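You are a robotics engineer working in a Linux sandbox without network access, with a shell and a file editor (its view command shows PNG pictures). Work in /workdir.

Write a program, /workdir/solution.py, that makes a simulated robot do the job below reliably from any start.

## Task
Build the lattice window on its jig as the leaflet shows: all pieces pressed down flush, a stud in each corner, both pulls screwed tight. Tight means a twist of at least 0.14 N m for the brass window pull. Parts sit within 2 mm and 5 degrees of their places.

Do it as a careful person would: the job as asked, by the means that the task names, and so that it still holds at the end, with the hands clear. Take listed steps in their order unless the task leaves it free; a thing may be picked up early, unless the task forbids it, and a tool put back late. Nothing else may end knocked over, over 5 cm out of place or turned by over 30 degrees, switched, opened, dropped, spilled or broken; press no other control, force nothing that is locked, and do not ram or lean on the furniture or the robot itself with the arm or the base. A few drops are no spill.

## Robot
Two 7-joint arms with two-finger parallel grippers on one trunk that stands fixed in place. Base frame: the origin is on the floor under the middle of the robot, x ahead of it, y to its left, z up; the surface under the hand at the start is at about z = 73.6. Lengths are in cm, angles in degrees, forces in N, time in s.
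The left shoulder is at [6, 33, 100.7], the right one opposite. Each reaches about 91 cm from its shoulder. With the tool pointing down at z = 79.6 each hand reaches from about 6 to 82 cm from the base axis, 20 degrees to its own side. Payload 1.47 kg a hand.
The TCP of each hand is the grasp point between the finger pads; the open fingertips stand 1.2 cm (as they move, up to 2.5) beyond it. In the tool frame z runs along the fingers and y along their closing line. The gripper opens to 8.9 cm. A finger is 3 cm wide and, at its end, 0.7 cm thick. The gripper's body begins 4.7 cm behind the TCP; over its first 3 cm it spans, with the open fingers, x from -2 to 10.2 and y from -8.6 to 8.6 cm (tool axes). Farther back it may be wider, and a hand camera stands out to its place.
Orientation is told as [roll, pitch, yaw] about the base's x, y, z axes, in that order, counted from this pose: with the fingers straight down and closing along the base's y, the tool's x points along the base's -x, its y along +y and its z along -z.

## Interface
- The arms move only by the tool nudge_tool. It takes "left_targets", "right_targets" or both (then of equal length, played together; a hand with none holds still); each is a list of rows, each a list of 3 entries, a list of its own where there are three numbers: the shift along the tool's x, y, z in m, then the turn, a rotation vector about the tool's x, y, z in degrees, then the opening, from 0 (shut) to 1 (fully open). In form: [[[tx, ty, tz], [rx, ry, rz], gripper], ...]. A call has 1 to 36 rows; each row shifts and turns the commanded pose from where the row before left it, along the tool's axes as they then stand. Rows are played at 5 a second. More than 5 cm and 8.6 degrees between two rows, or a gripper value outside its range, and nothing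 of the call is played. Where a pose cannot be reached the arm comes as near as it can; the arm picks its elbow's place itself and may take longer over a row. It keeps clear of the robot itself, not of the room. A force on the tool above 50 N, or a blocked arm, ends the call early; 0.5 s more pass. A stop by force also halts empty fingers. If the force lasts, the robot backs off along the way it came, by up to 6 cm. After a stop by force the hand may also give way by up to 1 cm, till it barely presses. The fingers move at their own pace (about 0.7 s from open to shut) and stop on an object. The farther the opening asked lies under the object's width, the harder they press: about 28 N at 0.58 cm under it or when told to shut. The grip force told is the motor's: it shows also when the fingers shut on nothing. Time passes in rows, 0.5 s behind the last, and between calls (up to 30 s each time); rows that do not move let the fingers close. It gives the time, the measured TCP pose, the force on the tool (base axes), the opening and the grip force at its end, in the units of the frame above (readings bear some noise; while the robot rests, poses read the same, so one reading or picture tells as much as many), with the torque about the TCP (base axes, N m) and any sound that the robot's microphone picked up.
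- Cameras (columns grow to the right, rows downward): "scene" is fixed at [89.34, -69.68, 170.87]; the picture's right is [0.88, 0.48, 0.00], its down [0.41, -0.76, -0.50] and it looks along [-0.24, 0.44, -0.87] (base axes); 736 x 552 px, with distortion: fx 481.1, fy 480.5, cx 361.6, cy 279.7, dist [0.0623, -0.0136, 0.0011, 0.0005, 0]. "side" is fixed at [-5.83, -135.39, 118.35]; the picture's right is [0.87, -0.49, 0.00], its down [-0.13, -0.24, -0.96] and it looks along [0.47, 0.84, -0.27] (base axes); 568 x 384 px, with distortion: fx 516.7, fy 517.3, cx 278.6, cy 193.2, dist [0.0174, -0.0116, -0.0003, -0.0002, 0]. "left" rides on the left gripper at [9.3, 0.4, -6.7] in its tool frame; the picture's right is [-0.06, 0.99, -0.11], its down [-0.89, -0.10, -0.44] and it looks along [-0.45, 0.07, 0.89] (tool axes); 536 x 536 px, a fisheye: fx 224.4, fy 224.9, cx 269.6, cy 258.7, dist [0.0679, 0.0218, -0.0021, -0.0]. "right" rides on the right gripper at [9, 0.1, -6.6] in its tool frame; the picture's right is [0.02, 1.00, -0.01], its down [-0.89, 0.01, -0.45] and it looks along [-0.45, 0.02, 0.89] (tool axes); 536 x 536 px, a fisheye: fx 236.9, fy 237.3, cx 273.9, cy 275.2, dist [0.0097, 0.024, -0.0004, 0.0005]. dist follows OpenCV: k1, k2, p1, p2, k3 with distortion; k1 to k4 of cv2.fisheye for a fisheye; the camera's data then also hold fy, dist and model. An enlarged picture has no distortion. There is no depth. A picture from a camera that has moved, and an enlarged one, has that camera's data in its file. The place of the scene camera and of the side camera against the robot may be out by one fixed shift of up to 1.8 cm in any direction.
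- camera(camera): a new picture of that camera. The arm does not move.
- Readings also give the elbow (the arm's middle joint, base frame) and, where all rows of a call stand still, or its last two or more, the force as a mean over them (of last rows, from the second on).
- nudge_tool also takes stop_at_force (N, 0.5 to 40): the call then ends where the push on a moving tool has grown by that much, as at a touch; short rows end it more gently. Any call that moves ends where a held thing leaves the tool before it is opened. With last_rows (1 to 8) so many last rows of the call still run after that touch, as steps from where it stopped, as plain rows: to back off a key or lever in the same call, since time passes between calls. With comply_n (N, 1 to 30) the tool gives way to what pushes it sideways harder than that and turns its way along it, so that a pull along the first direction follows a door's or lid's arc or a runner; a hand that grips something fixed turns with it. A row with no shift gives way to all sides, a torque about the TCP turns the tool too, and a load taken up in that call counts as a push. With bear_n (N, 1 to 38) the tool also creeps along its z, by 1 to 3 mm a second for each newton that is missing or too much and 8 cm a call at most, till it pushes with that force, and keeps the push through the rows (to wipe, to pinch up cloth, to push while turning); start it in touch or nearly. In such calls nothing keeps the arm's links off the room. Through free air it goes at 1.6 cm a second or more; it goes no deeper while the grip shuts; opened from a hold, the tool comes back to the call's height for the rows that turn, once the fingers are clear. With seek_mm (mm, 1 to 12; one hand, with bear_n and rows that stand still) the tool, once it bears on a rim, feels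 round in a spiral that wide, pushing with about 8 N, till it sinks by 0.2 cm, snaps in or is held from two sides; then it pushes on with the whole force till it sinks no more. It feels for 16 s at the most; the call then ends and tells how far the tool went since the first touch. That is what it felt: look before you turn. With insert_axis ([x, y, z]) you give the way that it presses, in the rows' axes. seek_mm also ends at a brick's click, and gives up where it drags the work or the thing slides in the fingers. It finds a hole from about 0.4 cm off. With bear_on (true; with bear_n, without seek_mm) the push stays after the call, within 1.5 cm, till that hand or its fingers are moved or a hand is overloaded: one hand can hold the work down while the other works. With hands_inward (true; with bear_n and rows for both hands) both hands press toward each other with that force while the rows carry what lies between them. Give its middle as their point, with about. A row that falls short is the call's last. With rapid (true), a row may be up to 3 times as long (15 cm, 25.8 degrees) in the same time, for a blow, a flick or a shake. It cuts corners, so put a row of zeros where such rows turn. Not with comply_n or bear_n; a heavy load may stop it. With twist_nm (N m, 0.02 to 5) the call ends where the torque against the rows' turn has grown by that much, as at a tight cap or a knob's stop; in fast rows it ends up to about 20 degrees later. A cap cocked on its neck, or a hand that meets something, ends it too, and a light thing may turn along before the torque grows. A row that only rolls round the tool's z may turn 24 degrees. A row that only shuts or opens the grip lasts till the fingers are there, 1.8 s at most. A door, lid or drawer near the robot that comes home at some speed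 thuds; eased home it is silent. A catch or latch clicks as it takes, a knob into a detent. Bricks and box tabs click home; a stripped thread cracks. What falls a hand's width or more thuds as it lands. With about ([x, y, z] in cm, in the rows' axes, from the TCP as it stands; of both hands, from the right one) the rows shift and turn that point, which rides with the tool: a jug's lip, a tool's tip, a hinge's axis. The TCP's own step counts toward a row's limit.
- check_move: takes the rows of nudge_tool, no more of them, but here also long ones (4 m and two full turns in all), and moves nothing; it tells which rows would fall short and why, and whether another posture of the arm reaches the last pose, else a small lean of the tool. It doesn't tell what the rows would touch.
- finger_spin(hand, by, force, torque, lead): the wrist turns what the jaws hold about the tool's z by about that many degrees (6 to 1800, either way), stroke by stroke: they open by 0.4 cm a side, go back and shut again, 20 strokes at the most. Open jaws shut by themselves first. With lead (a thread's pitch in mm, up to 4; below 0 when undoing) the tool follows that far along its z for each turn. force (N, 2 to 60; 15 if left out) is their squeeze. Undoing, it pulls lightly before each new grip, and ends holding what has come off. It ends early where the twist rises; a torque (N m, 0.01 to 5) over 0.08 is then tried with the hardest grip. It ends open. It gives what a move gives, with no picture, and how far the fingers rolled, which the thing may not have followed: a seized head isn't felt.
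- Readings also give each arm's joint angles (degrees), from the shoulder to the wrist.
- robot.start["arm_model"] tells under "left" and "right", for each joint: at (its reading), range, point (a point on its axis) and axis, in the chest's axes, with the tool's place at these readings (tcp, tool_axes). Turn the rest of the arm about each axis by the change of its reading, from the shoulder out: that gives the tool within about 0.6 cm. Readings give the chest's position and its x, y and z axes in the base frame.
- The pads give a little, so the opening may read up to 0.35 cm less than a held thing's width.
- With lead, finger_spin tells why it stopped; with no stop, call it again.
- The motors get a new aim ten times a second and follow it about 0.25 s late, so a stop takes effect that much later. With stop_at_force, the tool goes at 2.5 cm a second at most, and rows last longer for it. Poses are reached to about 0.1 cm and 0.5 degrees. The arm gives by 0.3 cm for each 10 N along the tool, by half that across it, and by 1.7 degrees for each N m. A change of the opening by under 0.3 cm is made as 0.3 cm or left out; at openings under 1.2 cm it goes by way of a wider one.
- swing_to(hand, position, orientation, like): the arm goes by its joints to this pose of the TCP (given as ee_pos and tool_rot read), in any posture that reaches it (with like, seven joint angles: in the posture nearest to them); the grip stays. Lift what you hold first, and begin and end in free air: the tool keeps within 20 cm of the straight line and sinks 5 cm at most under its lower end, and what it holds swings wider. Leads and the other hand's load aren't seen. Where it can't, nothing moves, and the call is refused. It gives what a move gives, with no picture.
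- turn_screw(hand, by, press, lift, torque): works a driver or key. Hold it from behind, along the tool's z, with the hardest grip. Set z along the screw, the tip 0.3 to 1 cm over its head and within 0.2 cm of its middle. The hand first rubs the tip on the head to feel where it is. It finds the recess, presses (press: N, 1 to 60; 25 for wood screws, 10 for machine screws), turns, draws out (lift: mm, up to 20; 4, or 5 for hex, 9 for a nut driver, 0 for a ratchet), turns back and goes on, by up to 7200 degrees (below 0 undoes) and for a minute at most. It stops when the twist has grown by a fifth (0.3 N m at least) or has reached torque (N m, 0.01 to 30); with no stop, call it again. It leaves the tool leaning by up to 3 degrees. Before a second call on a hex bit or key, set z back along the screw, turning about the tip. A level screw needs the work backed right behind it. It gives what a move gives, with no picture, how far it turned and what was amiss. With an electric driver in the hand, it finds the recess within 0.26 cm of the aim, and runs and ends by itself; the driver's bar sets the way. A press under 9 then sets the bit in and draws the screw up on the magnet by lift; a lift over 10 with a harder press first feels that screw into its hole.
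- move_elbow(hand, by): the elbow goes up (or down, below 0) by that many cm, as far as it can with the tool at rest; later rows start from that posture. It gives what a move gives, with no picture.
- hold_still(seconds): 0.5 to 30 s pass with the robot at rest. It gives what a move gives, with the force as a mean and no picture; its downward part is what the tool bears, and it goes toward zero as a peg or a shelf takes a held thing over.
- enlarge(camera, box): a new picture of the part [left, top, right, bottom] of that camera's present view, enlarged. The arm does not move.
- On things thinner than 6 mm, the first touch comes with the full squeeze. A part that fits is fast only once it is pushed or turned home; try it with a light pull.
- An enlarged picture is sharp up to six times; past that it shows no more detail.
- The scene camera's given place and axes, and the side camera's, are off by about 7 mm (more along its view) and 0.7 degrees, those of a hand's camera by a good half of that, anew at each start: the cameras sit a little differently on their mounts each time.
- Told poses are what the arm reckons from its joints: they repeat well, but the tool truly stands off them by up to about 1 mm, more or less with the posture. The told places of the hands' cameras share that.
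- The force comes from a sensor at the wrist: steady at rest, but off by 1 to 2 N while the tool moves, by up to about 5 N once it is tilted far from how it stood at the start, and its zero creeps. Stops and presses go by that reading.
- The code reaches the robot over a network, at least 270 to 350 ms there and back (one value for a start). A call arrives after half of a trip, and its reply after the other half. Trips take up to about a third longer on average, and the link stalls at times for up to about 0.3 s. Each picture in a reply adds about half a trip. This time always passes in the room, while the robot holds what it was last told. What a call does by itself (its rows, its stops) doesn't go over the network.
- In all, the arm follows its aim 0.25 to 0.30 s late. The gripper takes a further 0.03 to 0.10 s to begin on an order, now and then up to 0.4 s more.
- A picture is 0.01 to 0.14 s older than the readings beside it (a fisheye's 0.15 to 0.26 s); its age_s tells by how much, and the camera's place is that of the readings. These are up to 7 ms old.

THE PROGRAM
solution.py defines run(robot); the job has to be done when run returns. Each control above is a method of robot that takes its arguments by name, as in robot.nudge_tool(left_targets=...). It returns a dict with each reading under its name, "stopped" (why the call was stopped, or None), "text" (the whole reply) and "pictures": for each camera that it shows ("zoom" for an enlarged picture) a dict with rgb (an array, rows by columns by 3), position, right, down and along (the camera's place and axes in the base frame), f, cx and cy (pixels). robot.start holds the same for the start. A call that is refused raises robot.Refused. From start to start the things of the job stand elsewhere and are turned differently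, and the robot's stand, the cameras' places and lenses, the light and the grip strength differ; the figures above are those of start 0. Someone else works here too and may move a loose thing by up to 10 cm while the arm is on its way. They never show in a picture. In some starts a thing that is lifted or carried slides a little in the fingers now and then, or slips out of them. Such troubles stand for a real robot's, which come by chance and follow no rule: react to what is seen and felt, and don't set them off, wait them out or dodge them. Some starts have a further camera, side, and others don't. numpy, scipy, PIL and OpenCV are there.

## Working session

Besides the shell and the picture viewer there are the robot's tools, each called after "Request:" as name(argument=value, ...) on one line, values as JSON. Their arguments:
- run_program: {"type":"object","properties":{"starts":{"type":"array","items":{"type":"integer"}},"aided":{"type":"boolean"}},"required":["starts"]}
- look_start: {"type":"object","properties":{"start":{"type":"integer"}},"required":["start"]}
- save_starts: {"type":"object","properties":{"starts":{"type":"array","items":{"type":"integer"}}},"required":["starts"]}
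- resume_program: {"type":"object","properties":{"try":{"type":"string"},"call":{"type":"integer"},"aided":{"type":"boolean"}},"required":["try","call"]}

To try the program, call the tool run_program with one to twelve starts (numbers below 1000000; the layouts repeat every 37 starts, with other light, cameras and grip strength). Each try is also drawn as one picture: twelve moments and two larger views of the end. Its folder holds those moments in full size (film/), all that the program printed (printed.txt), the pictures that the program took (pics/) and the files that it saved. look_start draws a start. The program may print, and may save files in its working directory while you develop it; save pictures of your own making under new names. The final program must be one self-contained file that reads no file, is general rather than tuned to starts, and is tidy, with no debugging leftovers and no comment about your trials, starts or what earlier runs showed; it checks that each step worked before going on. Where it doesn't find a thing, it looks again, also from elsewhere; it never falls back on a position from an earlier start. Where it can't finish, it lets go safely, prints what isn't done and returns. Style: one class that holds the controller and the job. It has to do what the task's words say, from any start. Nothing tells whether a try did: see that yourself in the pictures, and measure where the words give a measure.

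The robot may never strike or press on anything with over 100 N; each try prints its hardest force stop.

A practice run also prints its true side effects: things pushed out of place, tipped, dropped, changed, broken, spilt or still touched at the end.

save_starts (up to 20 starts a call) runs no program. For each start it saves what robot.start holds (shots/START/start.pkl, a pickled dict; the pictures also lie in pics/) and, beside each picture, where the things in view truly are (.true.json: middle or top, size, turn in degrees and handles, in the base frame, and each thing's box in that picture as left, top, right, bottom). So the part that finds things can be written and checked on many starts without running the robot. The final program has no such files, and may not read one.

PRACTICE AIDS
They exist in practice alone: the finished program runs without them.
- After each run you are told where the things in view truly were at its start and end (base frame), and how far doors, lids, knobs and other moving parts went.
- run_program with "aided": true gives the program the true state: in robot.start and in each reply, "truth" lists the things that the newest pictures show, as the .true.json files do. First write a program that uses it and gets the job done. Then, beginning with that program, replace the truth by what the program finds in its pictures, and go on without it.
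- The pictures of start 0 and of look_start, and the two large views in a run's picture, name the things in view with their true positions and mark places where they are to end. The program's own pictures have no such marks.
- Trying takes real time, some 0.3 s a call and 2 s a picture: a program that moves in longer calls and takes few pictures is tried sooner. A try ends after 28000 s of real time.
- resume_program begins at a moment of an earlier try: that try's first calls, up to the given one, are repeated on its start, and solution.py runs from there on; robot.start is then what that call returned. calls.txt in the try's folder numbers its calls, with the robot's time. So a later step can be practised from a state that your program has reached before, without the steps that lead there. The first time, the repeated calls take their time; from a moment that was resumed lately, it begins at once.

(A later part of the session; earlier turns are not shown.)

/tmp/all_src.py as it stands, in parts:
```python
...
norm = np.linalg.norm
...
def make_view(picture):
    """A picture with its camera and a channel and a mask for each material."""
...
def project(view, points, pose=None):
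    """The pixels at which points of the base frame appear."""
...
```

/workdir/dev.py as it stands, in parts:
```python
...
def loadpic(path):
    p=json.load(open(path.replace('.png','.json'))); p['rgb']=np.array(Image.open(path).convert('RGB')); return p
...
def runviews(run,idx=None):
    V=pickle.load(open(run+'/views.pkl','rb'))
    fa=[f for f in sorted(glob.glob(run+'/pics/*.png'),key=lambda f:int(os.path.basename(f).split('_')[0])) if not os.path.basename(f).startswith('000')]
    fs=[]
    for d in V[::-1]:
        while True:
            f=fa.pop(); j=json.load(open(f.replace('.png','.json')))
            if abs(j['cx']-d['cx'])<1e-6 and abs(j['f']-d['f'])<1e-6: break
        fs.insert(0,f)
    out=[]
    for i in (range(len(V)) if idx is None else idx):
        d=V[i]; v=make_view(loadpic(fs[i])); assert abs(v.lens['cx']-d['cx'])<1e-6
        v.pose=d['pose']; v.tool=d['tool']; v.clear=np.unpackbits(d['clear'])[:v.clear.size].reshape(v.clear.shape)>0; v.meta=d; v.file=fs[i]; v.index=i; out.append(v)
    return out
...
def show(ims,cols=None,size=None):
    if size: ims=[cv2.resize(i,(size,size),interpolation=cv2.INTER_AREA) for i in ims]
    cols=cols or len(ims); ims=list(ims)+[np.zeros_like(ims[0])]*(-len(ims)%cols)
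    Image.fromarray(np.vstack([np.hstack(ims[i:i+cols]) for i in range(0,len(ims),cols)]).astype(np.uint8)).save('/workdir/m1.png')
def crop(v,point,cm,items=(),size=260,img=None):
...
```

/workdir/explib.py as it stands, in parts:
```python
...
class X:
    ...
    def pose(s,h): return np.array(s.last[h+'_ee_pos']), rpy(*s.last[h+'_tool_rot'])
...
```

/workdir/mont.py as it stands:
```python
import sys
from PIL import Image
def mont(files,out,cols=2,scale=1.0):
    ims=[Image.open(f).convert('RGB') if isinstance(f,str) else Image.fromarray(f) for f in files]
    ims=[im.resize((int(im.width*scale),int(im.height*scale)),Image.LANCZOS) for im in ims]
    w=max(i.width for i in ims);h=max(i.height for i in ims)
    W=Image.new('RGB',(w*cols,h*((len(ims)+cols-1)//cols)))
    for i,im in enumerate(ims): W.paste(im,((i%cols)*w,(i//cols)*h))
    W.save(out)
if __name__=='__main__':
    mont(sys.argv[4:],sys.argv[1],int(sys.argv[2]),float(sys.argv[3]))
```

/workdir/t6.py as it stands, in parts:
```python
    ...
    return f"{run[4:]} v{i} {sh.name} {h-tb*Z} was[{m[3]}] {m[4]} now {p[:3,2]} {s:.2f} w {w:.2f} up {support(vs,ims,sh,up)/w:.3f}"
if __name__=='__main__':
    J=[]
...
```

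```bash
cd /workdir && cat src/f_control.py
```

```text
# ---------------------------------------------------------------- the robot and its job

class WindowBuilder:
    """Drives the two arms and builds the window."""

    def __init__(self, robot):
        self.robot = robot
        self.reading = robot.start
        self.aim = {hand: self.tool(hand) for hand in HANDS}
        self.opening = {hand: FULL_OPENING for hand in HANDS}
        self.lens = {hand: make_view(robot.camera(camera=hand)["pictures"][hand]) for hand in HANDS}
        self.mount = {hand: inverse(self.tool(hand)) @ self.lens[hand].told for hand in HANDS}
        self.mount_error = {hand: np.eye(4) for hand in HANDS}
        self.table = ROUGH_TABLE
        self.jig = None
        self.jig_for = {}
        self.leaflet = None
        self.things = []
        self.forgotten = []
        self.active = None
        self.setbacks = 0
        self.chance = np.random.default_rng(0)

    # ------------------------------------------------------------ moving

    def tool(self, hand):
        """The measured pose of a hand's tool."""
        pose = shift(*self.reading[hand + "_ee_pos"])
        angles = self.reading[hand + "_tool_rot"]
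        pose[:3, :3] = Rotation.from_euler("xyz", angles, degrees=True).as_matrix()
        return pose @ DOWN

    def force(self, hand):
        return np.array(self.reading[hand + "_contact_force"])

    def shoulder(self, hand):
        joint = self.robot.start["arm_model"][hand]["point"][0]
        return np.add(self.robot.start["chest position"], joint)

    def bearing(self, hand, pose):
        """The direction from the shoulder to the wrist."""
        return heading(apply(pose, [0, 0, -24.7]) - self.shoulder(hand))

    def rows(self, hand, poses):
        steps = [inverse(a) @ b for a, b in zip([self.aim[hand]] + poses, poses)]
        opening = float(np.clip(self.opening[hand] / FULL_OPENING, 0, 1))
        return [[(step[:3, 3] / 100).tolist(), turn_of(step).tolist(), opening] for step in steps]

    def play(self, hand, poses, **options):
        """Moves through poses, one a row. Gives why the robot stopped early, or None."""
        for first in range(0, len(poses), 36):
            start, part = self.aim[hand], poses[first:first + 36]
            targets = {hand + "_targets": self.rows(hand, part)}
            self.reading = self.robot.nudge_tool(**targets, **options)
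            self.aim[hand], stopped = part[-1], self.reading["stopped"]
            log("  SOUND", self.reading["sound"]) if self.reading.get("sound") else None
            if "bear_n" in options:
                self.aim[hand] = self.tool(hand)
            elif stopped:
                self.aim[hand] = self.nearest_on_path(hand, [start] + part)
            elif norm(self.force(hand)) < 8 and not self.arrived(hand):
                self.aim[hand], stopped = self.tool(hand), "the pose is out of reach"
            if stopped:
                log("  STOP", stopped[:90], self.tool(hand)[:3, 3] - self.table * Z, (part[-1] - self.tool(hand))[:3, 3]) if "asked" not in stopped and "seek_mm" not in options else None
                return stopped
        return None

    def nearest_on_path(self, hand, poses):
        """Where the aim lies after a stop: on the rows' line, as far as the tool got."""
        tool = self.tool(hand)
        path = [poses[0]] + [pose for a, b in zip(poses, poses[1:]) for pose in blend(a, b, 20)]
        gaps = [norm((pose - tool)[:3] * [5, 5, 5, 1]) for pose in path]
        return path[int(np.argmin(gaps))] if min(gaps) < 0.4 else tool

    def line(self, hand, goal, step=2.0, rest=0, **options):
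        """A straight move, so many cm a row, then so many rows at rest."""
        change = inverse(self.aim[hand]) @ goal
        count = max(norm(change[:3, 3]) / step, norm(turn_of(change)) / min(8, 4 * step), 1)
        poses = blend(self.aim[hand], goal, int(np.ceil(count)))
        return self.play(hand, poses + [goal] * rest, **options)

    def arc(self, hand, start, goal, step):
        """Poses from start to goal that turn the wrist the way its last joint allows."""
        leans = [turn_between(-Z, pose[:3, 2]) for pose in (start, goal)]
        yaws = [heading(-(turn(-lean) @ pose)[:3, 0]) for lean, pose in zip(leans, (start, goal))]
        twists = [HANDS[hand] * self.reading[hand + "_joint angles"][6], 0]
        for index, pose in enumerate((start, goal)):
            near = self.bearing(hand, pose) + 180 + twists[index]
            yaws[index] = near + wrap(yaws[index] - near)
        ends = [np.r_[pose[:3, 3], lean, yaw] for pose, lean, yaw in zip((start, goal), leans, yaws)]
        change = ends[1] - ends[0]
        count = max(norm(change[:3]) / step, (norm(change[3:6]) + abs(change[6])) / 8, 1)
        return [shift(*at[:3]) @ turn(at[3:6]) @ turn(at[6] * Z) @ DOWN
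                for at in np.linspace(*ends, int(np.ceil(count)) + 1)[1:]]

    def headroom(self, pose, points):
        """How far points of a tool stay from the leaflet, the side wall and the table's far edge."""
        points, gaps = apply(pose, points), np.full(3, np.inf)
        if self.leaflet is not None:
            x, y, z = apply(inverse(self.leaflet), points).T
            gaps[0] = np.maximum(0.53 * z - 0.85 * x, np.maximum(np.abs(y) - 22.5, z - 29)).min()
        if self.jig is not None:
            gaps[1] = TABLE_END + 7 - apply(inverse(self.jig), points)[:, 1].max()
            gaps[2] = self.jig[0, 3] + 36 - points[:, 0].max()
        return np.minimum(gaps, 3)

    def lift_elbow(self, hand):
        """Brings an elbow that has drifted sideways back up, so that it can't swing out to the wall."""
        for _ in range(3):
            if abs(self.reading[hand + "_joint angles"][2]) > 40:
                before = self.reading[hand + "_joint angles"] # log
                with contextlib.suppress(self.robot.Refused):
                    self.reading = self.robot.move_elbow(hand=hand, by=30)
                log("  elbow", hand, before, "->", self.reading[hand + "_joint angles"], self.reading["stopped"] or "")

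    def travel(self, hand, goal, clearance=9.0, step=3.5, load=()):
        """Rises over the table, draws back as far as the leaflet demands, crosses over and sinks."""
        self.lift_elbow(hand)
        ends = self.aim[hand], goal
        over = [raised(pose, max(0, self.table + clearance - pose[2, 3])) for pose in ends]
        points = np.vstack([hand_points(FULL_OPENING), *load])
        enough = np.minimum(*[self.headroom(pose, points) for pose in over]) - 0.3
        for limit in max(pose[0, 3] for pose in ends) - np.arange(0, 25, 3):
            back = [shift(min(0, max(limit, 42) - pose[0, 3]), 0, 0) @ pose for pose in over]
            crossing = (spaced(over[0], back[0], step) + self.arc(hand, *back, step)
                        + spaced(back[1], over[1], step))
            if all((self.headroom(pose, points) > enough).all() for pose in crossing):
                break
        log("  DETOUR", limit - max(pose[0, 3] for pose in ends), enough, np.min([self.headroom(pose, points) for pose in crossing], 0)) if limit < max(pose[0, 3] for pose in ends) else None
        path = spaced(ends[0], over[0], 2) + crossing + spaced(over[1], goal, 2)
        return self.play(hand, path + [goal] * 2) or self.realign(hand)

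    def realign(self, hand):
        """In free air, moves the tool back onto its aim if stops have let the two drift apart."""
        if self.arrived(hand, 0.25):
            return None
        log("  realign", (self.tool(hand) - self.aim[hand])[:3, 3])
        near = self.arrived(hand, 3, 7)
        goal, self.aim[hand] = self.aim[hand], self.tool(hand)
        return self.play(hand, [goal] * 3) if near else "the arm is held back"

    def arrived(self, hand, distance=1.0, angle=4.0):
        error = inverse(self.aim[hand]) @ self.tool(hand)
        return norm(error[:3, 3]) < distance and norm(turn_of(error)) < angle

    def settle(self, hand, goal):
        """Comes down onto a pose by a clear step, since the arm ignores very small ones."""
        for _ in range(3):
            stopped = self.line(hand, raised(goal, 0.35), 1.0) or self.play(hand, [goal] * 3)
            if stopped:
                return stopped
            if self.arrived(hand, 0.075, 0.45):
                break
            self.aim[hand] = blend(goal, self.tool(hand), 5)[3]
        return None

    def grip(self, hand, opening):
        """Moves the fingers and gives the opening that they reach."""
        self.opening[hand] = opening
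        self.play(hand, [self.aim[hand]] * 2)
        return self.reading[hand + "_width"]

    def swing(self, hand, goal):
        """Goes by the joints, into the posture with the elbow up."""
        angles = Rotation.from_matrix((goal @ DOWN)[:3, :3]).as_euler("xyz", degrees=True)
        like = [-HANDS[hand] * self.bearing(hand, goal), 0, 0, 110, 0, 70, 0]
        try:
            self.reading = self.robot.swing_to(hand=hand, position=goal[:3, 3].tolist(),
                                               orientation=angles.tolist(), like=like)
        except self.robot.Refused:
            log("swing refused")
            return self.travel(hand, goal)
        self.aim[hand] = self.tool(hand)
        return self.reading["stopped"]

    def park(self, hand):
        """Takes a hand out of the way, high in front of its own shoulder."""
        home = tool_pose(PARKING * [1, HANDS[hand], 1], 180)
        self.travel(hand, home, clearance=16, step=4.5)
        joints = self.reading[hand + "_joint angles"]
        if max(abs(joints[2]), abs(joints[4])) > 30:
            self.swing(hand, home)

    def use(self, hand):
        """One hand works at a time, the other one waits parked; an arm that has wound up is unwound."""
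        if self.active not in (None, hand):
            self.park(self.active)
        if abs(self.reading[hand + "_joint angles"][0]) > 130 and self.opening[hand] > 0:
            log("  UNWIND", hand, self.reading[hand + "_joint angles"])
            self.park(hand)
        self.active = hand
        self.place_jig(self.jig_for.get(hand, self.jig))

    def place_jig(self, jig):
        self.jig = jig
        for thing in self.built():
            thing.pose = jig @ thing.place

    # ------------------------------------------------------------ looking

    def look(self, hand, at=None, half=160):
        """A view from a hand's camera: all of it, or enlarged around a point.

        An enlargement that comes out coarse is taken again, farther from the fisheye's rim.
        """
        lens = self.lens[hand]
        size = lens.clear.shape[0]
        if at is None:
            view = make_view(self.robot.camera(camera=hand)["pictures"][hand])
            rows, columns = np.indices(view.clear.shape)
            view.clear = np.hypot(columns - view.lens["cx"], rows - view.lens["cy"]) < 0.485 * size
        else:
            pixel = project(lens, at, self.tool(hand) @ self.mount[hand] @ self.mount_error[hand])
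            for inset in (half, half + 60):
                u, v = np.clip(pixel, inset, size - inset).astype(int).tolist()
                reply = self.robot.enlarge(camera=hand, box=[u - half, v - half, u + half, v + half])
                view = make_view(reply["pictures"]["zoom"])
                if view.lens["f"] > 0.8 * lens.lens["f"]:
                    break
                log("  coarse") if len(_V) < 9 else None
        view.tool = view.told @ inverse(self.mount[hand])
        view.pose = view.told @ self.mount_error[hand]
        fingers = silhouette(view, hand_solids(self.reading[hand + "_width"]), view.tool)
        view.clear &= ~grown(fingers, int(2 + 0.012 * view.lens["f"]))
        keep(self, view)
        return view

    def look_down(self, hand, x, y, height=29.0, half=160, at=None):
        """A view from straight above a point, or from as near to that as the arm reaches."""
        def cramped(pose):
            return self.stretch(hand, pose) < 19 or apply(pose, -7 * Z)[0] < 27

        self.use(hand)
        self.opening[hand] = FULL_OPENING
        at = [x + 5, y, self.table] if at is None else at
        goals = [tool_pose([x, y, self.table + height], 180, pitch) @ shift(-9, 0, 6.6)
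                 for pitch in (25, 12, 0)]
        goal = next((goal for goal in goals if not cramped(goal)), goals[-1])
        goal[1, 3] -= 3 - self.headroom(goal, hand_points(FULL_OPENING))[1]
        for _ in range(50):
            if self.stretch(hand, goal) > 61 or self.headroom(goal, hand_points(FULL_OPENING)).min() < 2.5:
                goal[:2, 3] += 0.02 * (self.shoulder(hand) - goal[:3, 3])[:2]
        while cramped(goal):
            goal[0, 3] += 1
        self.travel(hand, goal, step=4.5)
        return self.look(hand, None if half is None else at, half)

    def stretch(self, hand, pose):
        """The distance from the shoulder to the wrist joint; the arm spans 64.7 at most."""
        x, y, z = apply(inverse(pose), self.shoulder(hand))
        return np.hypot(np.hypot(x, y) - 7.6, z + 24.7)

    def locate_jig(self):
        """Finds the jig, and calibrates each hand's camera on it."""
        for hand, x, y in (("right", 62, -5), ("left", 62, 20), ("right", 62, -30), ("left", 50, 0)):
            view = self.look_down(hand, x, y, 31, None)
            jig, share = find_jig(view, self.table + BOARD)
            log("jig", jig[:3, 3], heading(jig[:3, 0]), share)
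            if share > 0.6:
                self.jig = shift(*jig[:3, 3]) @ turn(heading(jig[:3, 0]) * Z)
                self.table = self.jig[2, 3] - BOARD
                if all(self.calibrate_hand(side) for side in HANDS):
                    return True
        return False

    def calibrate_hand(self, hand):
        """Views the guides from three sides and feels for the height of the board."""
        x, y, z = self.jig[:3, 3]
        x = min(x, 67)
        views = [self.look_down(hand, x, y, 26, None)]
        for twist in (-80, 80):
            spot = [x - 4, y + 4 * HANDS[hand], z + 13]
            yaw = self.bearing(hand, tool_pose(spot, 0)) + 180 + twist
            self.travel(hand, tool_pose(spot, yaw))
            views.append(self.look(hand))
        self.jig, _, share = calibrate(views, self.jig, 1.0)
        height = self.touch_board(hand, views) if share > 0.6 else None
        if height is None:
            return False
        self.jig[2, 3], self.table = height, height - BOARD
        self.jig, self.mount_error[hand], share = calibrate(views, self.jig, 0.01)
        log("calibrated", hand, self.jig[:3, 3], heading(self.jig[:3, 0]), self.mount_error[hand][:3, 3], turn_of(self.mount_error[hand]), share)
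        self.jig_for[hand] = self.jig
        return share > 0.6

    def touch_board(self, hand, views):
        """The height of an empty spot on the jig; a touch that comes early is repeated elsewhere."""
        grid = apply(self.jig, plan_grid((-12, 12), (-10, 10), 0, 0.25))
        taken, seen = agreement(views, [view.masks["warm"] for view in views], grid + 1.5 * Z)
        empty, heights = (taken < 0.2) & (seen > 0), []
        distance = norm(grid[..., :2] - self.shoulder(hand)[:2], axis=2)
        self.opening[hand] = 1.2
        for _ in range(3):
            room = np.minimum(ndimage.distance_transform_edt(np.pad(empty, 1))[1:-1, 1:-1] * 0.25, 6)
            worth = room - 0.05 * distance - 10 * (distance > 70)
            spot = grid[np.unravel_index(worth.argmax(), worth.shape)]
            self.travel(hand, tool_pose(spot + 6 * Z, 180))
            if self.line(hand, tool_pose(spot + 0.5 * Z, 180), 0.2, stop_at_force=3):
                heights.append(self.tool(hand)[2, 3] - tip_depth(1.2))
            log("touch", self.jig[2, 3], heights)
            self.line(hand, raised(self.aim[hand], 7))
            if heights and heights[-1] < spot[2] + 0.2:
                break
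            empty &= norm(grid - spot, axis=2) > 2
        return min(heights, default=None)

    def survey_views(self, stray):
        """Overlapping views from above of the whole table, from spots that stray by so much."""
        x, y = self.jig[:2, 3] + self.chance.uniform(-stray, stray, 2)
        spots = {"left": [(4, 5), (-17, 8), (-17, 32), (4, 24), (2, 44)],
                 "right": [(4, -12), (-17, -12), (-17, -36), (4, -30), (0, -50)]}
        return [self.look_down(hand, x + dx, y + dy)
                for hand in sorted(HANDS, key=lambda hand: hand != self.active)
                for dx, dy in spots[hand]]

    def survey(self):
        """Finds every loose thing anew, with a second look from other spots if one is missing."""
        for stray in (min(2 * self.setbacks, 5), 6):
            self.search(self.survey_views(stray))
            if not any(self.missing(shape) for shape in (RACK, *PIECES, STUD, PULL)):
                return

    def search(self, views):
        """Finds the loose things in views of the whole table, also those that left the window."""
        x, y = self.jig[:2, 3]
        area = (min(x - 30, 34), x + 38), (y - 78, y + TABLE_END)
        leaflet = find_leaflet(views, self.jig)
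        if leaflet is not None:
            self.leaflet = leaflet
            for view in views:
                view.clear &= ~silhouette(view, LEAFLET, leaflet)
        before = [thing for thing in self.things if thing.place is None]
        self.things = [thing for thing in self.built() if still_there(views, thing, self.others(thing))]
        self.search_wood(views, area, 0, 0.58)
        self.search_seats(views)
        for enough, height in itertools.product((0.88, 0.65), (0.4, 1.7, 3)):
            self.search_wood(views, area, height, enough)
        self.search_wood(views, area, 0, max(0.55 - 0.05 * self.setbacks, 0.35))
        for thing in self.loose(*PIECES) if self.setbacks else ():
            if not any(other.shape is thing.shape and unmoved(thing, other) for other in before):
                self.inspect_piece(thing)
        for shape in (PULL, STUD):
            guesses = turned_guesses(views, shape, self.things, *area, self.table)
            self.confirm(shape, guesses, [thing for thing in before if thing.shape is shape])
        log("survey missing", [(s.name, self.missing(s)) for s in [RACK] + [s for s, _ in STEPS] if self.missing(s)], "views", views[0].index)

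    def search_wood(self, views, area, height, enough):
        """Adds missing wooden things that lie level on the table, or anyhow at a height over it."""
        wanted = [shape for shape in (RACK, *PIECES) for _ in range(self.missing(shape))]
        found = find_wooden(views, wanted, self.things, *area, self.table + height, height == 0, enough)
        self.things += [thing for thing in found if not self.inside_jig(thing.shape, thing.pose)]

    def search_seats(self, views):
        """Adds missing pieces that have fallen into a free place, if they press down flush there."""
        for shape in PIECES:
            for place in self.free(shape):
                thing = Record(shape=shape, pose=self.jig @ place, place=place)
                fill = fill_of(nearest(views, thing.pose, 4), shape, thing.pose, self.things)
                if self.missing(shape) and fill > 0.88:
                    log("LODGED", shape.name, place[:2, 3], fill)
                    self.things.append(thing)
                    if not self.press_piece(thing):
                        self.forget(thing)

    def nearer_hand(self, point):
        return min(HANDS, key=lambda hand: norm(point - self.shoulder(hand)) - 5 * (hand == self.active))

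    def inspect_piece(self, thing):
        """Finds which way up a piece lies that has moved, from above and from both sides."""
        shape, middle, along = thing.shape, apply(thing.pose, HEIGHT / 2 * Z), thing.pose[:3, 0]
        hand, others = self.nearer_hand(middle), self.others(thing)
        views = [self.look_down(hand, *(middle + side * np.cross(Z, along))[:2], 20, 150, middle)
                 for side in (-15, 0, 15)]
        flat = shift(*middle[:2], self.table) @ turn(heading(along) * Z)
        level = [fit_wooden(views, shape, rolled(shape, flat, quarters), others) for quarters in range(4)]
        askew = [fit_wooden(views, shape, shift(*middle) @ turn(angle * along) @ shift(*-middle) @ thing.pose,
                            others, level=False) for angle in range(0, 360, 45)]
        fits = level + [(pose, score - 0.12) for pose, score in askew]
        thing.pose, _ = max(fits, key=lambda fit: fit[1] - self.inside_jig(shape, fit[0]))
        log("inspect piece", shape.name, middle, np.array([f[1] for f in level + askew]), "->", quarters_of(thing.pose), thing.pose[2, :3], "view", views[0].index)

    def confirm(self, shape, guesses, before):
        """Keeps the studs or pulls that are seen where they were, and looks closely for the rest.

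        If one stays missing, the likeliest of the doubtful sightings outside the lattice is tried.
        A sighting counts for less where a grasp has failed before.
        """
        for thing in before:
            if any(score > 0.3 and norm((head - head_of(thing)) * [1, 1, 0.2]) < 0.6
                   for score, head in guesses):
                self.things.append(thing)
        failed = [thing for thing in self.forgotten if thing.shape is shape]
        earlier = before + failed[-2:]
        guesses = sorted(guesses + [(0.4, head_of(thing)) for thing in earlier], key=lambda guess: -guess[0])
        likeliest, best = None, 0.67 - 0.03 * self.setbacks
        for _, head in guesses[:self.missing(shape) + 2 * len(earlier) + 2 + 2 * self.setbacks]:
            thing = Record(shape=shape, pose=axis_pose(shape, head, Z), place=None)
            score = self.inspect(thing) if self.missing(shape) and self.plausible(thing, 2.5) else 0
            score -= 0.06 * sum(norm(head_of(thing) - head_of(other)) < 0.6
                                for other in failed if other.place is None)
            expected = any(norm(head_of(thing) - head_of(other)) < 0.4 for other in before)
            if score > (FAINT if expected else PLAIN):
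                self.things.append(thing)
            elif score > best and (self.free(SHORT_FRAME) or not self.on_jig(thing)):
                likeliest, best = thing, score
        if likeliest and self.missing(shape) and self.plausible(likeliest, 0.8):
            log("DOUBTFUL", shape.name, head_of(likeliest), best)
            self.things.append(likeliest)

    def plausible(self, thing, leeway):
        """Whether a stud or pull rests on something, and is not one that is already known."""
        points = corners_of(thing.shape, thing.pose)
        resting = min(points[:, 2].min() - self.table, gap_to(self.obstacles(thing), points)) < leeway
        return resting and all(norm((head_of(other) - head_of(thing))[:2]) > 0.7 * thing.shape.width
                               for other in self.others(thing) if other.shape is thing.shape)

    def inspect(self, thing):
        """Finds just how a stud or pull lies, from three close views; scores how plainly it is there."""
        shape, head = thing.shape, head_of(thing)
        hand, spots = self.nearer_hand(head), ((-8, -8), (4, 0), (-8, 8))
        if self.chance.uniform() < min(0.25 * self.setbacks, 0.5):
            spots = (3, -10), (-10, 0), (3, 10)
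        views = [self.look_down(hand, *head[:2] + spot, 18.5, 60, head) for spot in spots]
        thing.pose, score = fit_turned(views, shape, head, self.others(thing), self.table)
        log("inspect", shape.name, head_of(thing) - self.table * Z, thing.pose[:3, 2], score, "views", views[0].index, "ALT" * (spots[0][0] > 0))
        floor = RACK.height - shape.pin if self.in_rack(thing) else BOARD * self.on_jig(thing)
        sunk = self.table + floor - corners_of(shape, thing.pose)[:, 2].min()
        if abs(sunk) < 0.25:
            thing.pose = raised(thing.pose, sunk)
        return score if self.plausible(thing, 0.8) else 0.0
```

```bash
cd /workdir && cat src/b_models.py && cat build.sh mkck.py x_go.py w.sh sm.sh && ls runs/069_start183/pics | head -8
```

```text
# ---------------------------------------------------------------- the kit

HEIGHT = 1.8                                   # of every wooden piece
BOARD = 1.2                                    # the jig's board above the table
ROUGH_TABLE = 73.6                             # for the first look; the true height is found by touch
TABLE_END = 65                                 # to the left of the jig; a wall stands 10 cm beyond
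FLUSH = 0.25                                   # the most that a seated part may feel proud
TIGHT = 0.22                                   # N m, well over the 0.14 that a pull needs
PLAIN = 0.7                                    # the score of a stud or pull that is surely seen
FAINT = 0.55                                   # enough of a score where one is expected
MOST_SETBACKS = 9                              # for one part, before the robot gives up
LONG_TEETH = (-11.0, -6.6, -2.2, 2.2, 6.6, 11.0)
SHORT_TEETH = (-6.9, -2.3, 2.3, 6.9)
RACK_HOLES = [(x, 0.0, 2.2) for x in (-12.5, -7.5, -2.5, 2.5, 7.5, 12.5)]


def wooden(name, length, width, height, solids, teeth=()):
    """A wooden shape: origin under its middle, x along it, z up as it is built in."""
    return Record(name=name, length=length, width=width, height=height, solids=solids,
                  teeth=teeth, turned=False, material="warm", spacing=0.4)


def piece(name, length, width):
    """A half-lapped piece; the long ones have their teeth on top, the short ones below."""
    teeth, back, crest = (LONG_TEETH, 0, HEIGHT) if length > 25 else (SHORT_TEETH, HEIGHT, 0)
    half, sides = (teeth[1] - teeth[0]) / 2 - 0.62, (-width / 2, width / 2)
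    shoulder = crest + 0.2 * np.sign(back - crest)
    solids = [box((-length / 2, length / 2), sides, (back, HEIGHT / 2))]
    solids += [np.vstack([box((x - half, x + half), sides, (HEIGHT / 2, shoulder)),
                          box((x - half + 0.2, x + half - 0.2), sides, (crest,))]) for x in teeth]
    return wooden(name, length, width, HEIGHT, solids, teeth)


def turned(name, material, width, pin, head, depths, *sections):
    """A stud or pull: origin at the tip of its pin, z towards its head."""
    return Record(name=name, material=material, width=width, pin=pin, head=head,
                  grips=list(itertools.product((0, -0.9, 0.9), depths)),
                  height=sections[-1][-1][1], solids=[lathe(*rings) for rings in sections],
                  turned=True, spacing=0.2)


def corners_of(shape, pose):
    return apply(pose, np.vstack(shape.solids))


def guide(xs, ys, bevelled_xs, bevelled_ys):
    """The bevelled top of one of the jig's white guides."""
    return np.vstack([box(xs, ys, (0.5,)), box(bevelled_xs, bevelled_ys, (0.8,))])


LONG_FRAME = piece("long frame piece", 30, 2.4)
LONG_BAR = piece("long lattice bar", 30, 1.2)
SHORT_FRAME = piece("short frame piece", 22, 2.4)
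SHORT_BAR = piece("short lattice bar", 22, 1.2)
PIECES = (LONG_FRAME, LONG_BAR, SHORT_FRAME, SHORT_BAR)
RACK = wooden("rack", 29, 3.6, 2.2, [box((-14.5, 14.5), (-1.8, 1.8), (0, 2.2))])
STUD = turned("stud", "dark", 1.6, 1.5, 2.0, (0.6, 0.33, 0.08),
              [(0.22, 0), (0.39, 0.3), (0.39, 1.5)],
              [(0.79, 1.5), (0.79, 2.45), (0.58, 2.8), (0.2, 2.95)])
PULL = turned("pull", "warm", 2.5, 0.8, 2.35, (0.75, 0.3),
              [(0.22, 0), (0.3, 0.1), (0.3, 0.8)], [(1.1, 0.8), (1.1, 1.0)],
              [(0.5, 1.0), (0.5, 1.6)], [(1.02, 1.6), (1.26, 1.85), (1.26, 2.85), (1.02, 3.1)])

MOUTHS = [Record(solids=[lathe((radius, 0))], material="dark", spacing=0.1) for radius in (0.31, 0.4, 0.47)]
LEAFLET = [np.vstack([box((0.4,), (-21, 21), (0.6,)), box((17,), (-21, 21), (27,))])]

# The jig's frame: origin on the middle of its board, x along the short pieces.
QUARTER = [guide((0.62, 3.98), (10, 12), (0.92, 3.68), (10.3, 11.7)),
           guide((5.22, 8.58), (10, 12), (5.52, 8.28), (10.3, 11.7)),
           guide((11.02, 12.02), (8, 14), (11.32, 11.72), (8.3, 13.7))]
END_GUIDE = guide((-11, 11), (15.02, 16.02), (-10.7, 10.7), (15.32, 15.72))
GUIDES = Record(solids=[solid * [a, b, 1] for solid in QUARTER for a in (1, -1) for b in (1, -1)]
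                + [END_GUIDE, END_GUIDE * [1, -1, 1]], material="white", spacing=0.4)

# The leaflet's steps in their order: a shape and its places in the jig's frame.
STEPS = [
    (LONG_FRAME, [shift(x, 0, 0) @ turn(90 * Z) for x in (9.8, -9.8)]),
    (LONG_BAR, [shift(x, 0, 0) @ turn(90 * Z) for x in (4.6, 0, -4.6)]),
    (SHORT_FRAME, [shift(0, y, 0) for y in (-13.8, 13.8)]),
    (SHORT_BAR, [shift(0, y, 0) for y in (-8.8, -4.4, 0, 4.4, 8.8)]),
    (STUD, [shift(x, y, HEIGHT - STUD.pin) for x in (9.8, -9.8) for y in (-13.8, 13.8)]),
    (PULL, [shift(0, y, HEIGHT - PULL.pin) for y in (-13.8, 13.8)]),
]


# ---------------------------------------------------------------- the hand

HANDS = {"right": -1, "left": 1}
DOWN = np.diag([-1.0, 1, -1, 1])
FULL_OPENING = 8.9
PARKING = np.array([40, 38, 103])              # of the left hand; the right one's is mirrored


def tip_depth(opening):
    """How far the fingertips stand beyond the TCP."""
    return float(np.interp(opening, [0, 1.2, 2.4, 4, 6, 8.9], [2.41, 2.5, 2.5, 2.38, 2.1, 1.2]))


def tool_pose(position, yaw, pitch=0.0):
    """Fingers down; a positive pitch leans the wrist away from the camera's side."""
    return shift(*position) @ turn(yaw * Z) @ turn(pitch * Y) @ DOWN


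def hand_solids(opening):
    """The fingers, their links and the gripper's body, in the tool's frame."""
    pad, tip = opening / 2, tip_depth(opening)
    finger = [box((-1.5, 1.5), (pad, pad + 0.7), (tip - 1.1, tip)),
              box((-1.5, 1.5), (pad, pad + 1.25), (tip - 4.3, tip - 1.1)),
              np.vstack([box((-1.5, 1.5), (pad, pad + 1.5), (tip - 4.3,)),
                         box((-1.0, 1.0), (pad, 6.3 + 0.26 * opening), (-6.5, tip - 7.4))])]
    body = np.vstack([box((-2.2, 2.2), (-5.4, 5.4), (-4.5,)), box((-3.3, 3.3), (-6, 6), (-13,))])
    return [solid * [1, side, 1] for solid in finger for side in (1, -1)] + [body]


#!/bin/bash
# usage: build.sh [extra-main.py [checkpoint.pkl]]  (dev build with logging)
cd /workdir; cat src/*.py $1 devhooks.py > solution.py
[ -n "$2" ] && echo "_CK='$(base64 -w0 $2)'" >> solution.py
python3 -m py_compile solution.py
"""mkck.py RUN clock -> ck.pkl from the first logged view after that clock; prints the call to resume at"""
from dev import *
import sys,re
run='/workdir/runs/'+sys.argv[1]; t=float(sys.argv[2])
V=pickle.load(open(run+'/views.pkl','rb')); m=[v for v in V if v['clock']>=t][0]
jf={}
for l in open(run+'/printed.txt'):
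    g=re.search(r'calibrated (\w+) \[(.*?)\] (\S+)',l)
    if g: jf[g[1]]=shift(*np.array(g[2].split(),float))@turn(float(g[3])*Z)
d=dict(jig=m['jig'],table=m['table'],leaflet=m['leaflet'],mount_error=m['err'],jig_for=jf,active=min(jf,key=lambda h:norm(jf[h]-m['jig'])),
       things=[(n,p,inverse(m['jig'])@p if q else None,None) for n,p,q in m['things']])
pickle.dump(d,open('/workdir/ck.pkl','wb'))
print([l.strip() for l in open(run+'/calls.txt') if float(l.split()[1])<=t+0.6][-1], d['active'])


def run(robot):
    b = restore(robot)
    for hand in HANDS:
        b.park(hand)
    b.survey()
    while b.free(STUD) and b.build_on():
        pass
    b.finish()
#!/bin/bash
# w.sh RUN from to [width]: log lines in a time window
awk -v a=$2 -v b=$3 '{t=$1; gsub(/[\[\]]/,"",t); if (t+0>=a && t+0<=b) print}' /workdir/runs/$1/printed.txt | grep -vE "realign|leaflet" | cut -c1-${4:-150}
#!/bin/bash
# summary of anomalies
for d in /workdir/runs/$1*; do echo "== $(basename $d) $(grep -o 'twist of [0-9.]*' $d/printed.txt | cut -c10- | xargs)"; grep -v '^[ .]*$' $d/printed.txt | grep -v realign | awk '/SETBACK/{print prev, "<<", $3} /PUT|SLID|ENDS|DRAG|DOUBT|LODGED|Not built|missing \[\(|handed|Error|refused/{print} /lowered left/{if ($4>0.6) print} /touch.*,/{print} /press/{for(i=1;i<NF;i++) if($i=="proud" && ($(i+1)>0.15||$(i+1)<-0.22)) print} {prev=substr($0,1,90)}' | cut -c1-${2:-110} | head -${3:-14}; done
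000_left.json
000_left.png
000_right.json
000_right.png
000_scene.json
000_scene.png
000_side.json
000_side.png
```

```bash
cd /workdir && cat > t33.py <<'EOF'
from dev import *
import sys
def cleanviews(run):
    fs=sorted(glob.glob(run+'/pics/*.png'),key=lambda f:int(os.path.basename(f).split('_')[0]))
    calls=[l.split() for l in open(run+'/calls.txt') if 'camera' in l or 'enlarge' in l]
    fs=[f for f in fs if not os.path.basename(f).startswith('000')]
    return list(zip(fs[::-1],calls[::-1]))[::-1]
if __name__=='__main__':
    run='runs/'+sys.argv[1]; t0,t1=float(sys.argv[2]),float(sys.argv[3]); P=np.array(eval(sys.argv[4])); cm=float(sys.argv[5]); size=int(sys.argv[6]); cols=int(sys.argv[7])
    ims=[]
    for f,c in cleanviews(run):
        if not t0<=float(c[1])<=t1: continue
        v=make_view(loadpic(f)); px=project(v,P); n=v.clear.shape[0]
        if cm==0:
            im=cv2.resize(v.rgb.astype(np.uint8),(size,size),interpolation=cv2.INTER_AREA)
        elif 15<px[0]<n-15 and 15<px[1]<n-15 and norm(P-v.pose[:3,3])<40:
            im=crop(v,P,cm,size=size)
        else: continue
        cv2.putText(im,c[0]+'@'+c[1],(3,14),0,0.5,(0,255,255),1); ims.append(im)
    print(len(ims)); show(ims,cols)
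EOF
python3 t33.py 069_start183 440 900 "[69.7,-2.6,76]" 0 190 8
```

```text
49
```

View /workdir/m1.png

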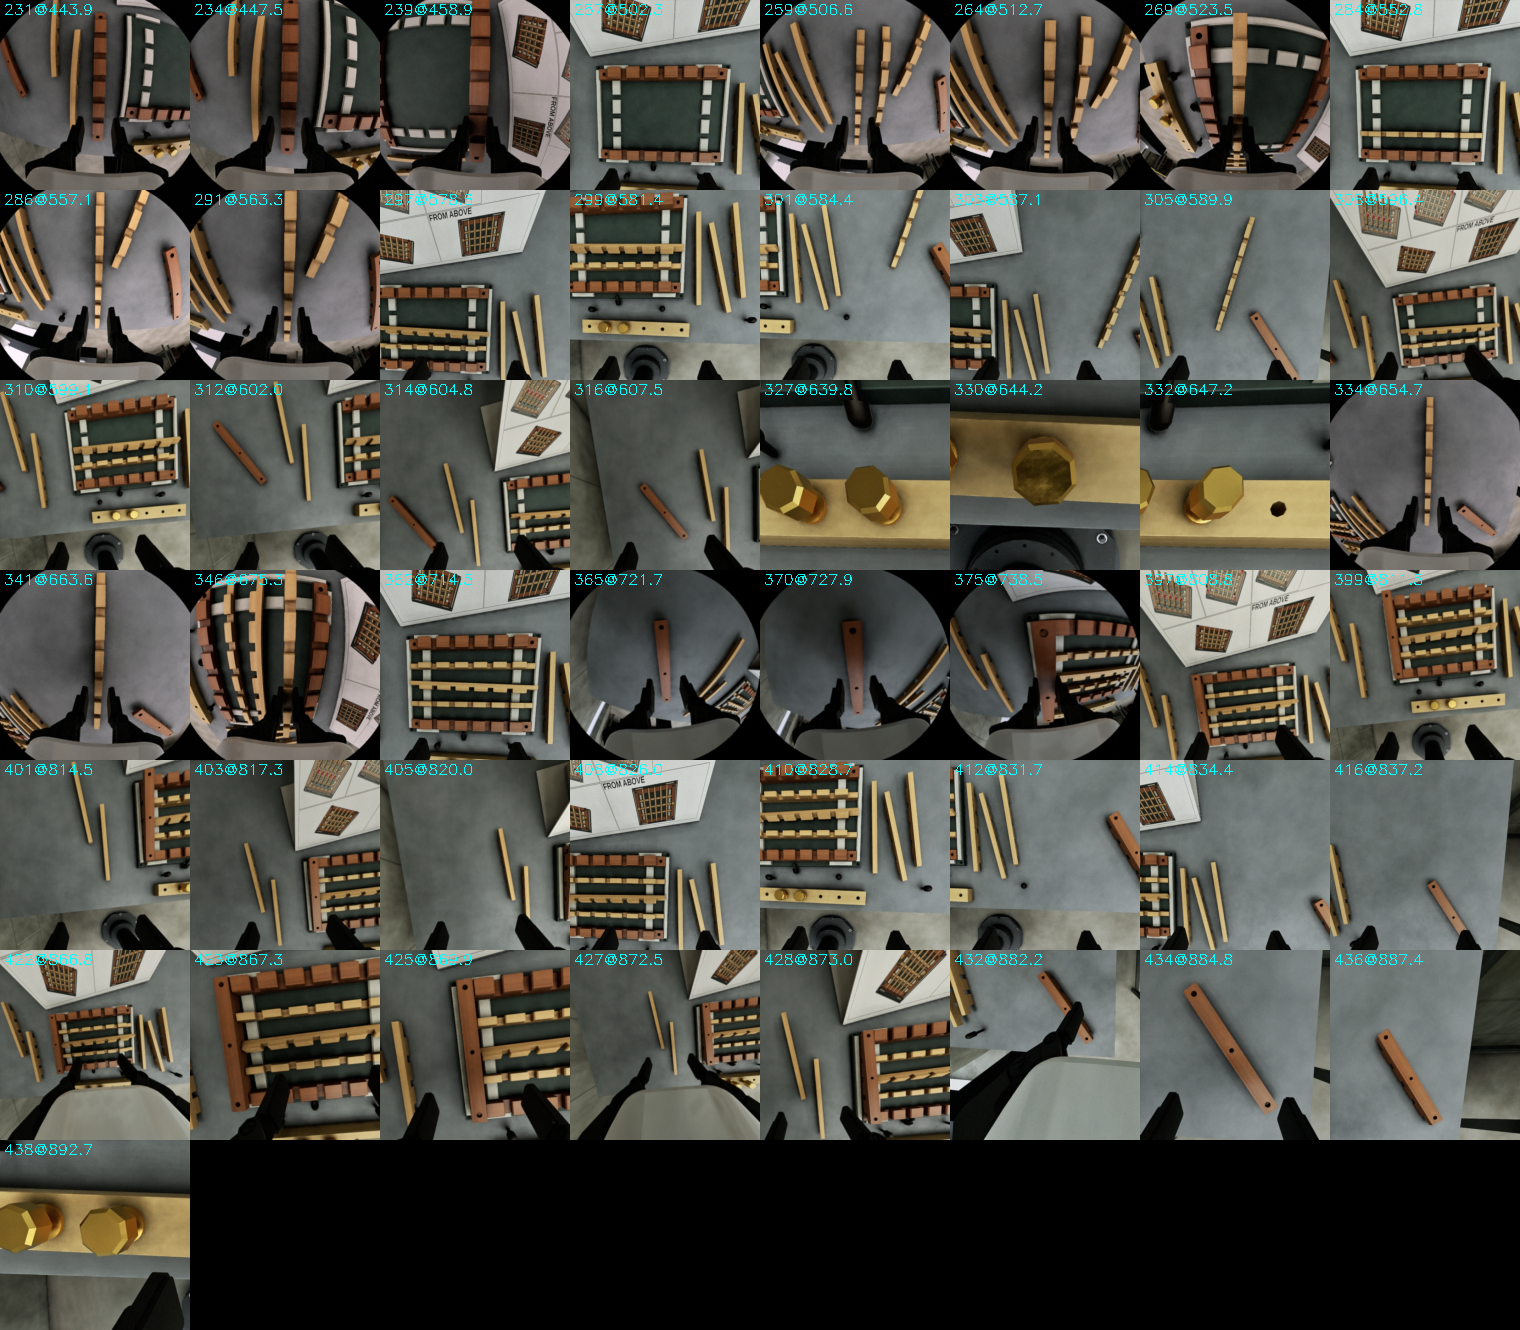

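```bash
cd /workdir && python3 t33.py 069_start183 575 716 "[69.7,-2.6,76]" 17 380 4 && cp m1.png m2.png && sed -n '291,333p' runs/069_start183/calls.txt | xargs -d'\n' | cut -c1-1500
```

```text
7
291 563.3 s camera 292 565.8 s nudge_tool 293 567.2 s nudge_tool 294 569.4 s nudge_tool 295 573.8 s nudge_tool 296 578.3 s nudge_tool 297 578.6 s enlarge 298 581.1 s nudge_tool 299 581.4 s enlarge 300 584.0 s nudge_tool 301 584.4 s enlarge 302 586.8 s nudge_tool 303 587.1 s enlarge 304 589.6 s nudge_tool 305 589.9 s enlarge 306 592.8 s nudge_tool 307 596.0 s nudge_tool 308 596.4 s enlarge 309 598.8 s nudge_tool 310 599.1 s enlarge 311 601.7 s nudge_tool 312 602.0 s enlarge 313 604.5 s nudge_tool 314 604.8 s enlarge 315 607.2 s nudge_tool 316 607.5 s enlarge 317 614.6 s nudge_tool 318 617.0 s nudge_tool 319 619.2 s nudge_tool 320 620.5 s nudge_tool 321 624.8 s nudge_tool 322 628.8 s nudge_tool 323 631.5 s nudge_tool 324 633.7 s nudge_tool 325 635.0 s nudge_tool 326 639.5 s nudge_tool 327 639.8 s enlarge 328 642.4 s nudge_tool 329 643.9 s nudge_tool 330 644.2 s enlarge 331 646.9 s nudge_tool 332 647.2 s enlarge 333 654.4 s nudge_tool
```

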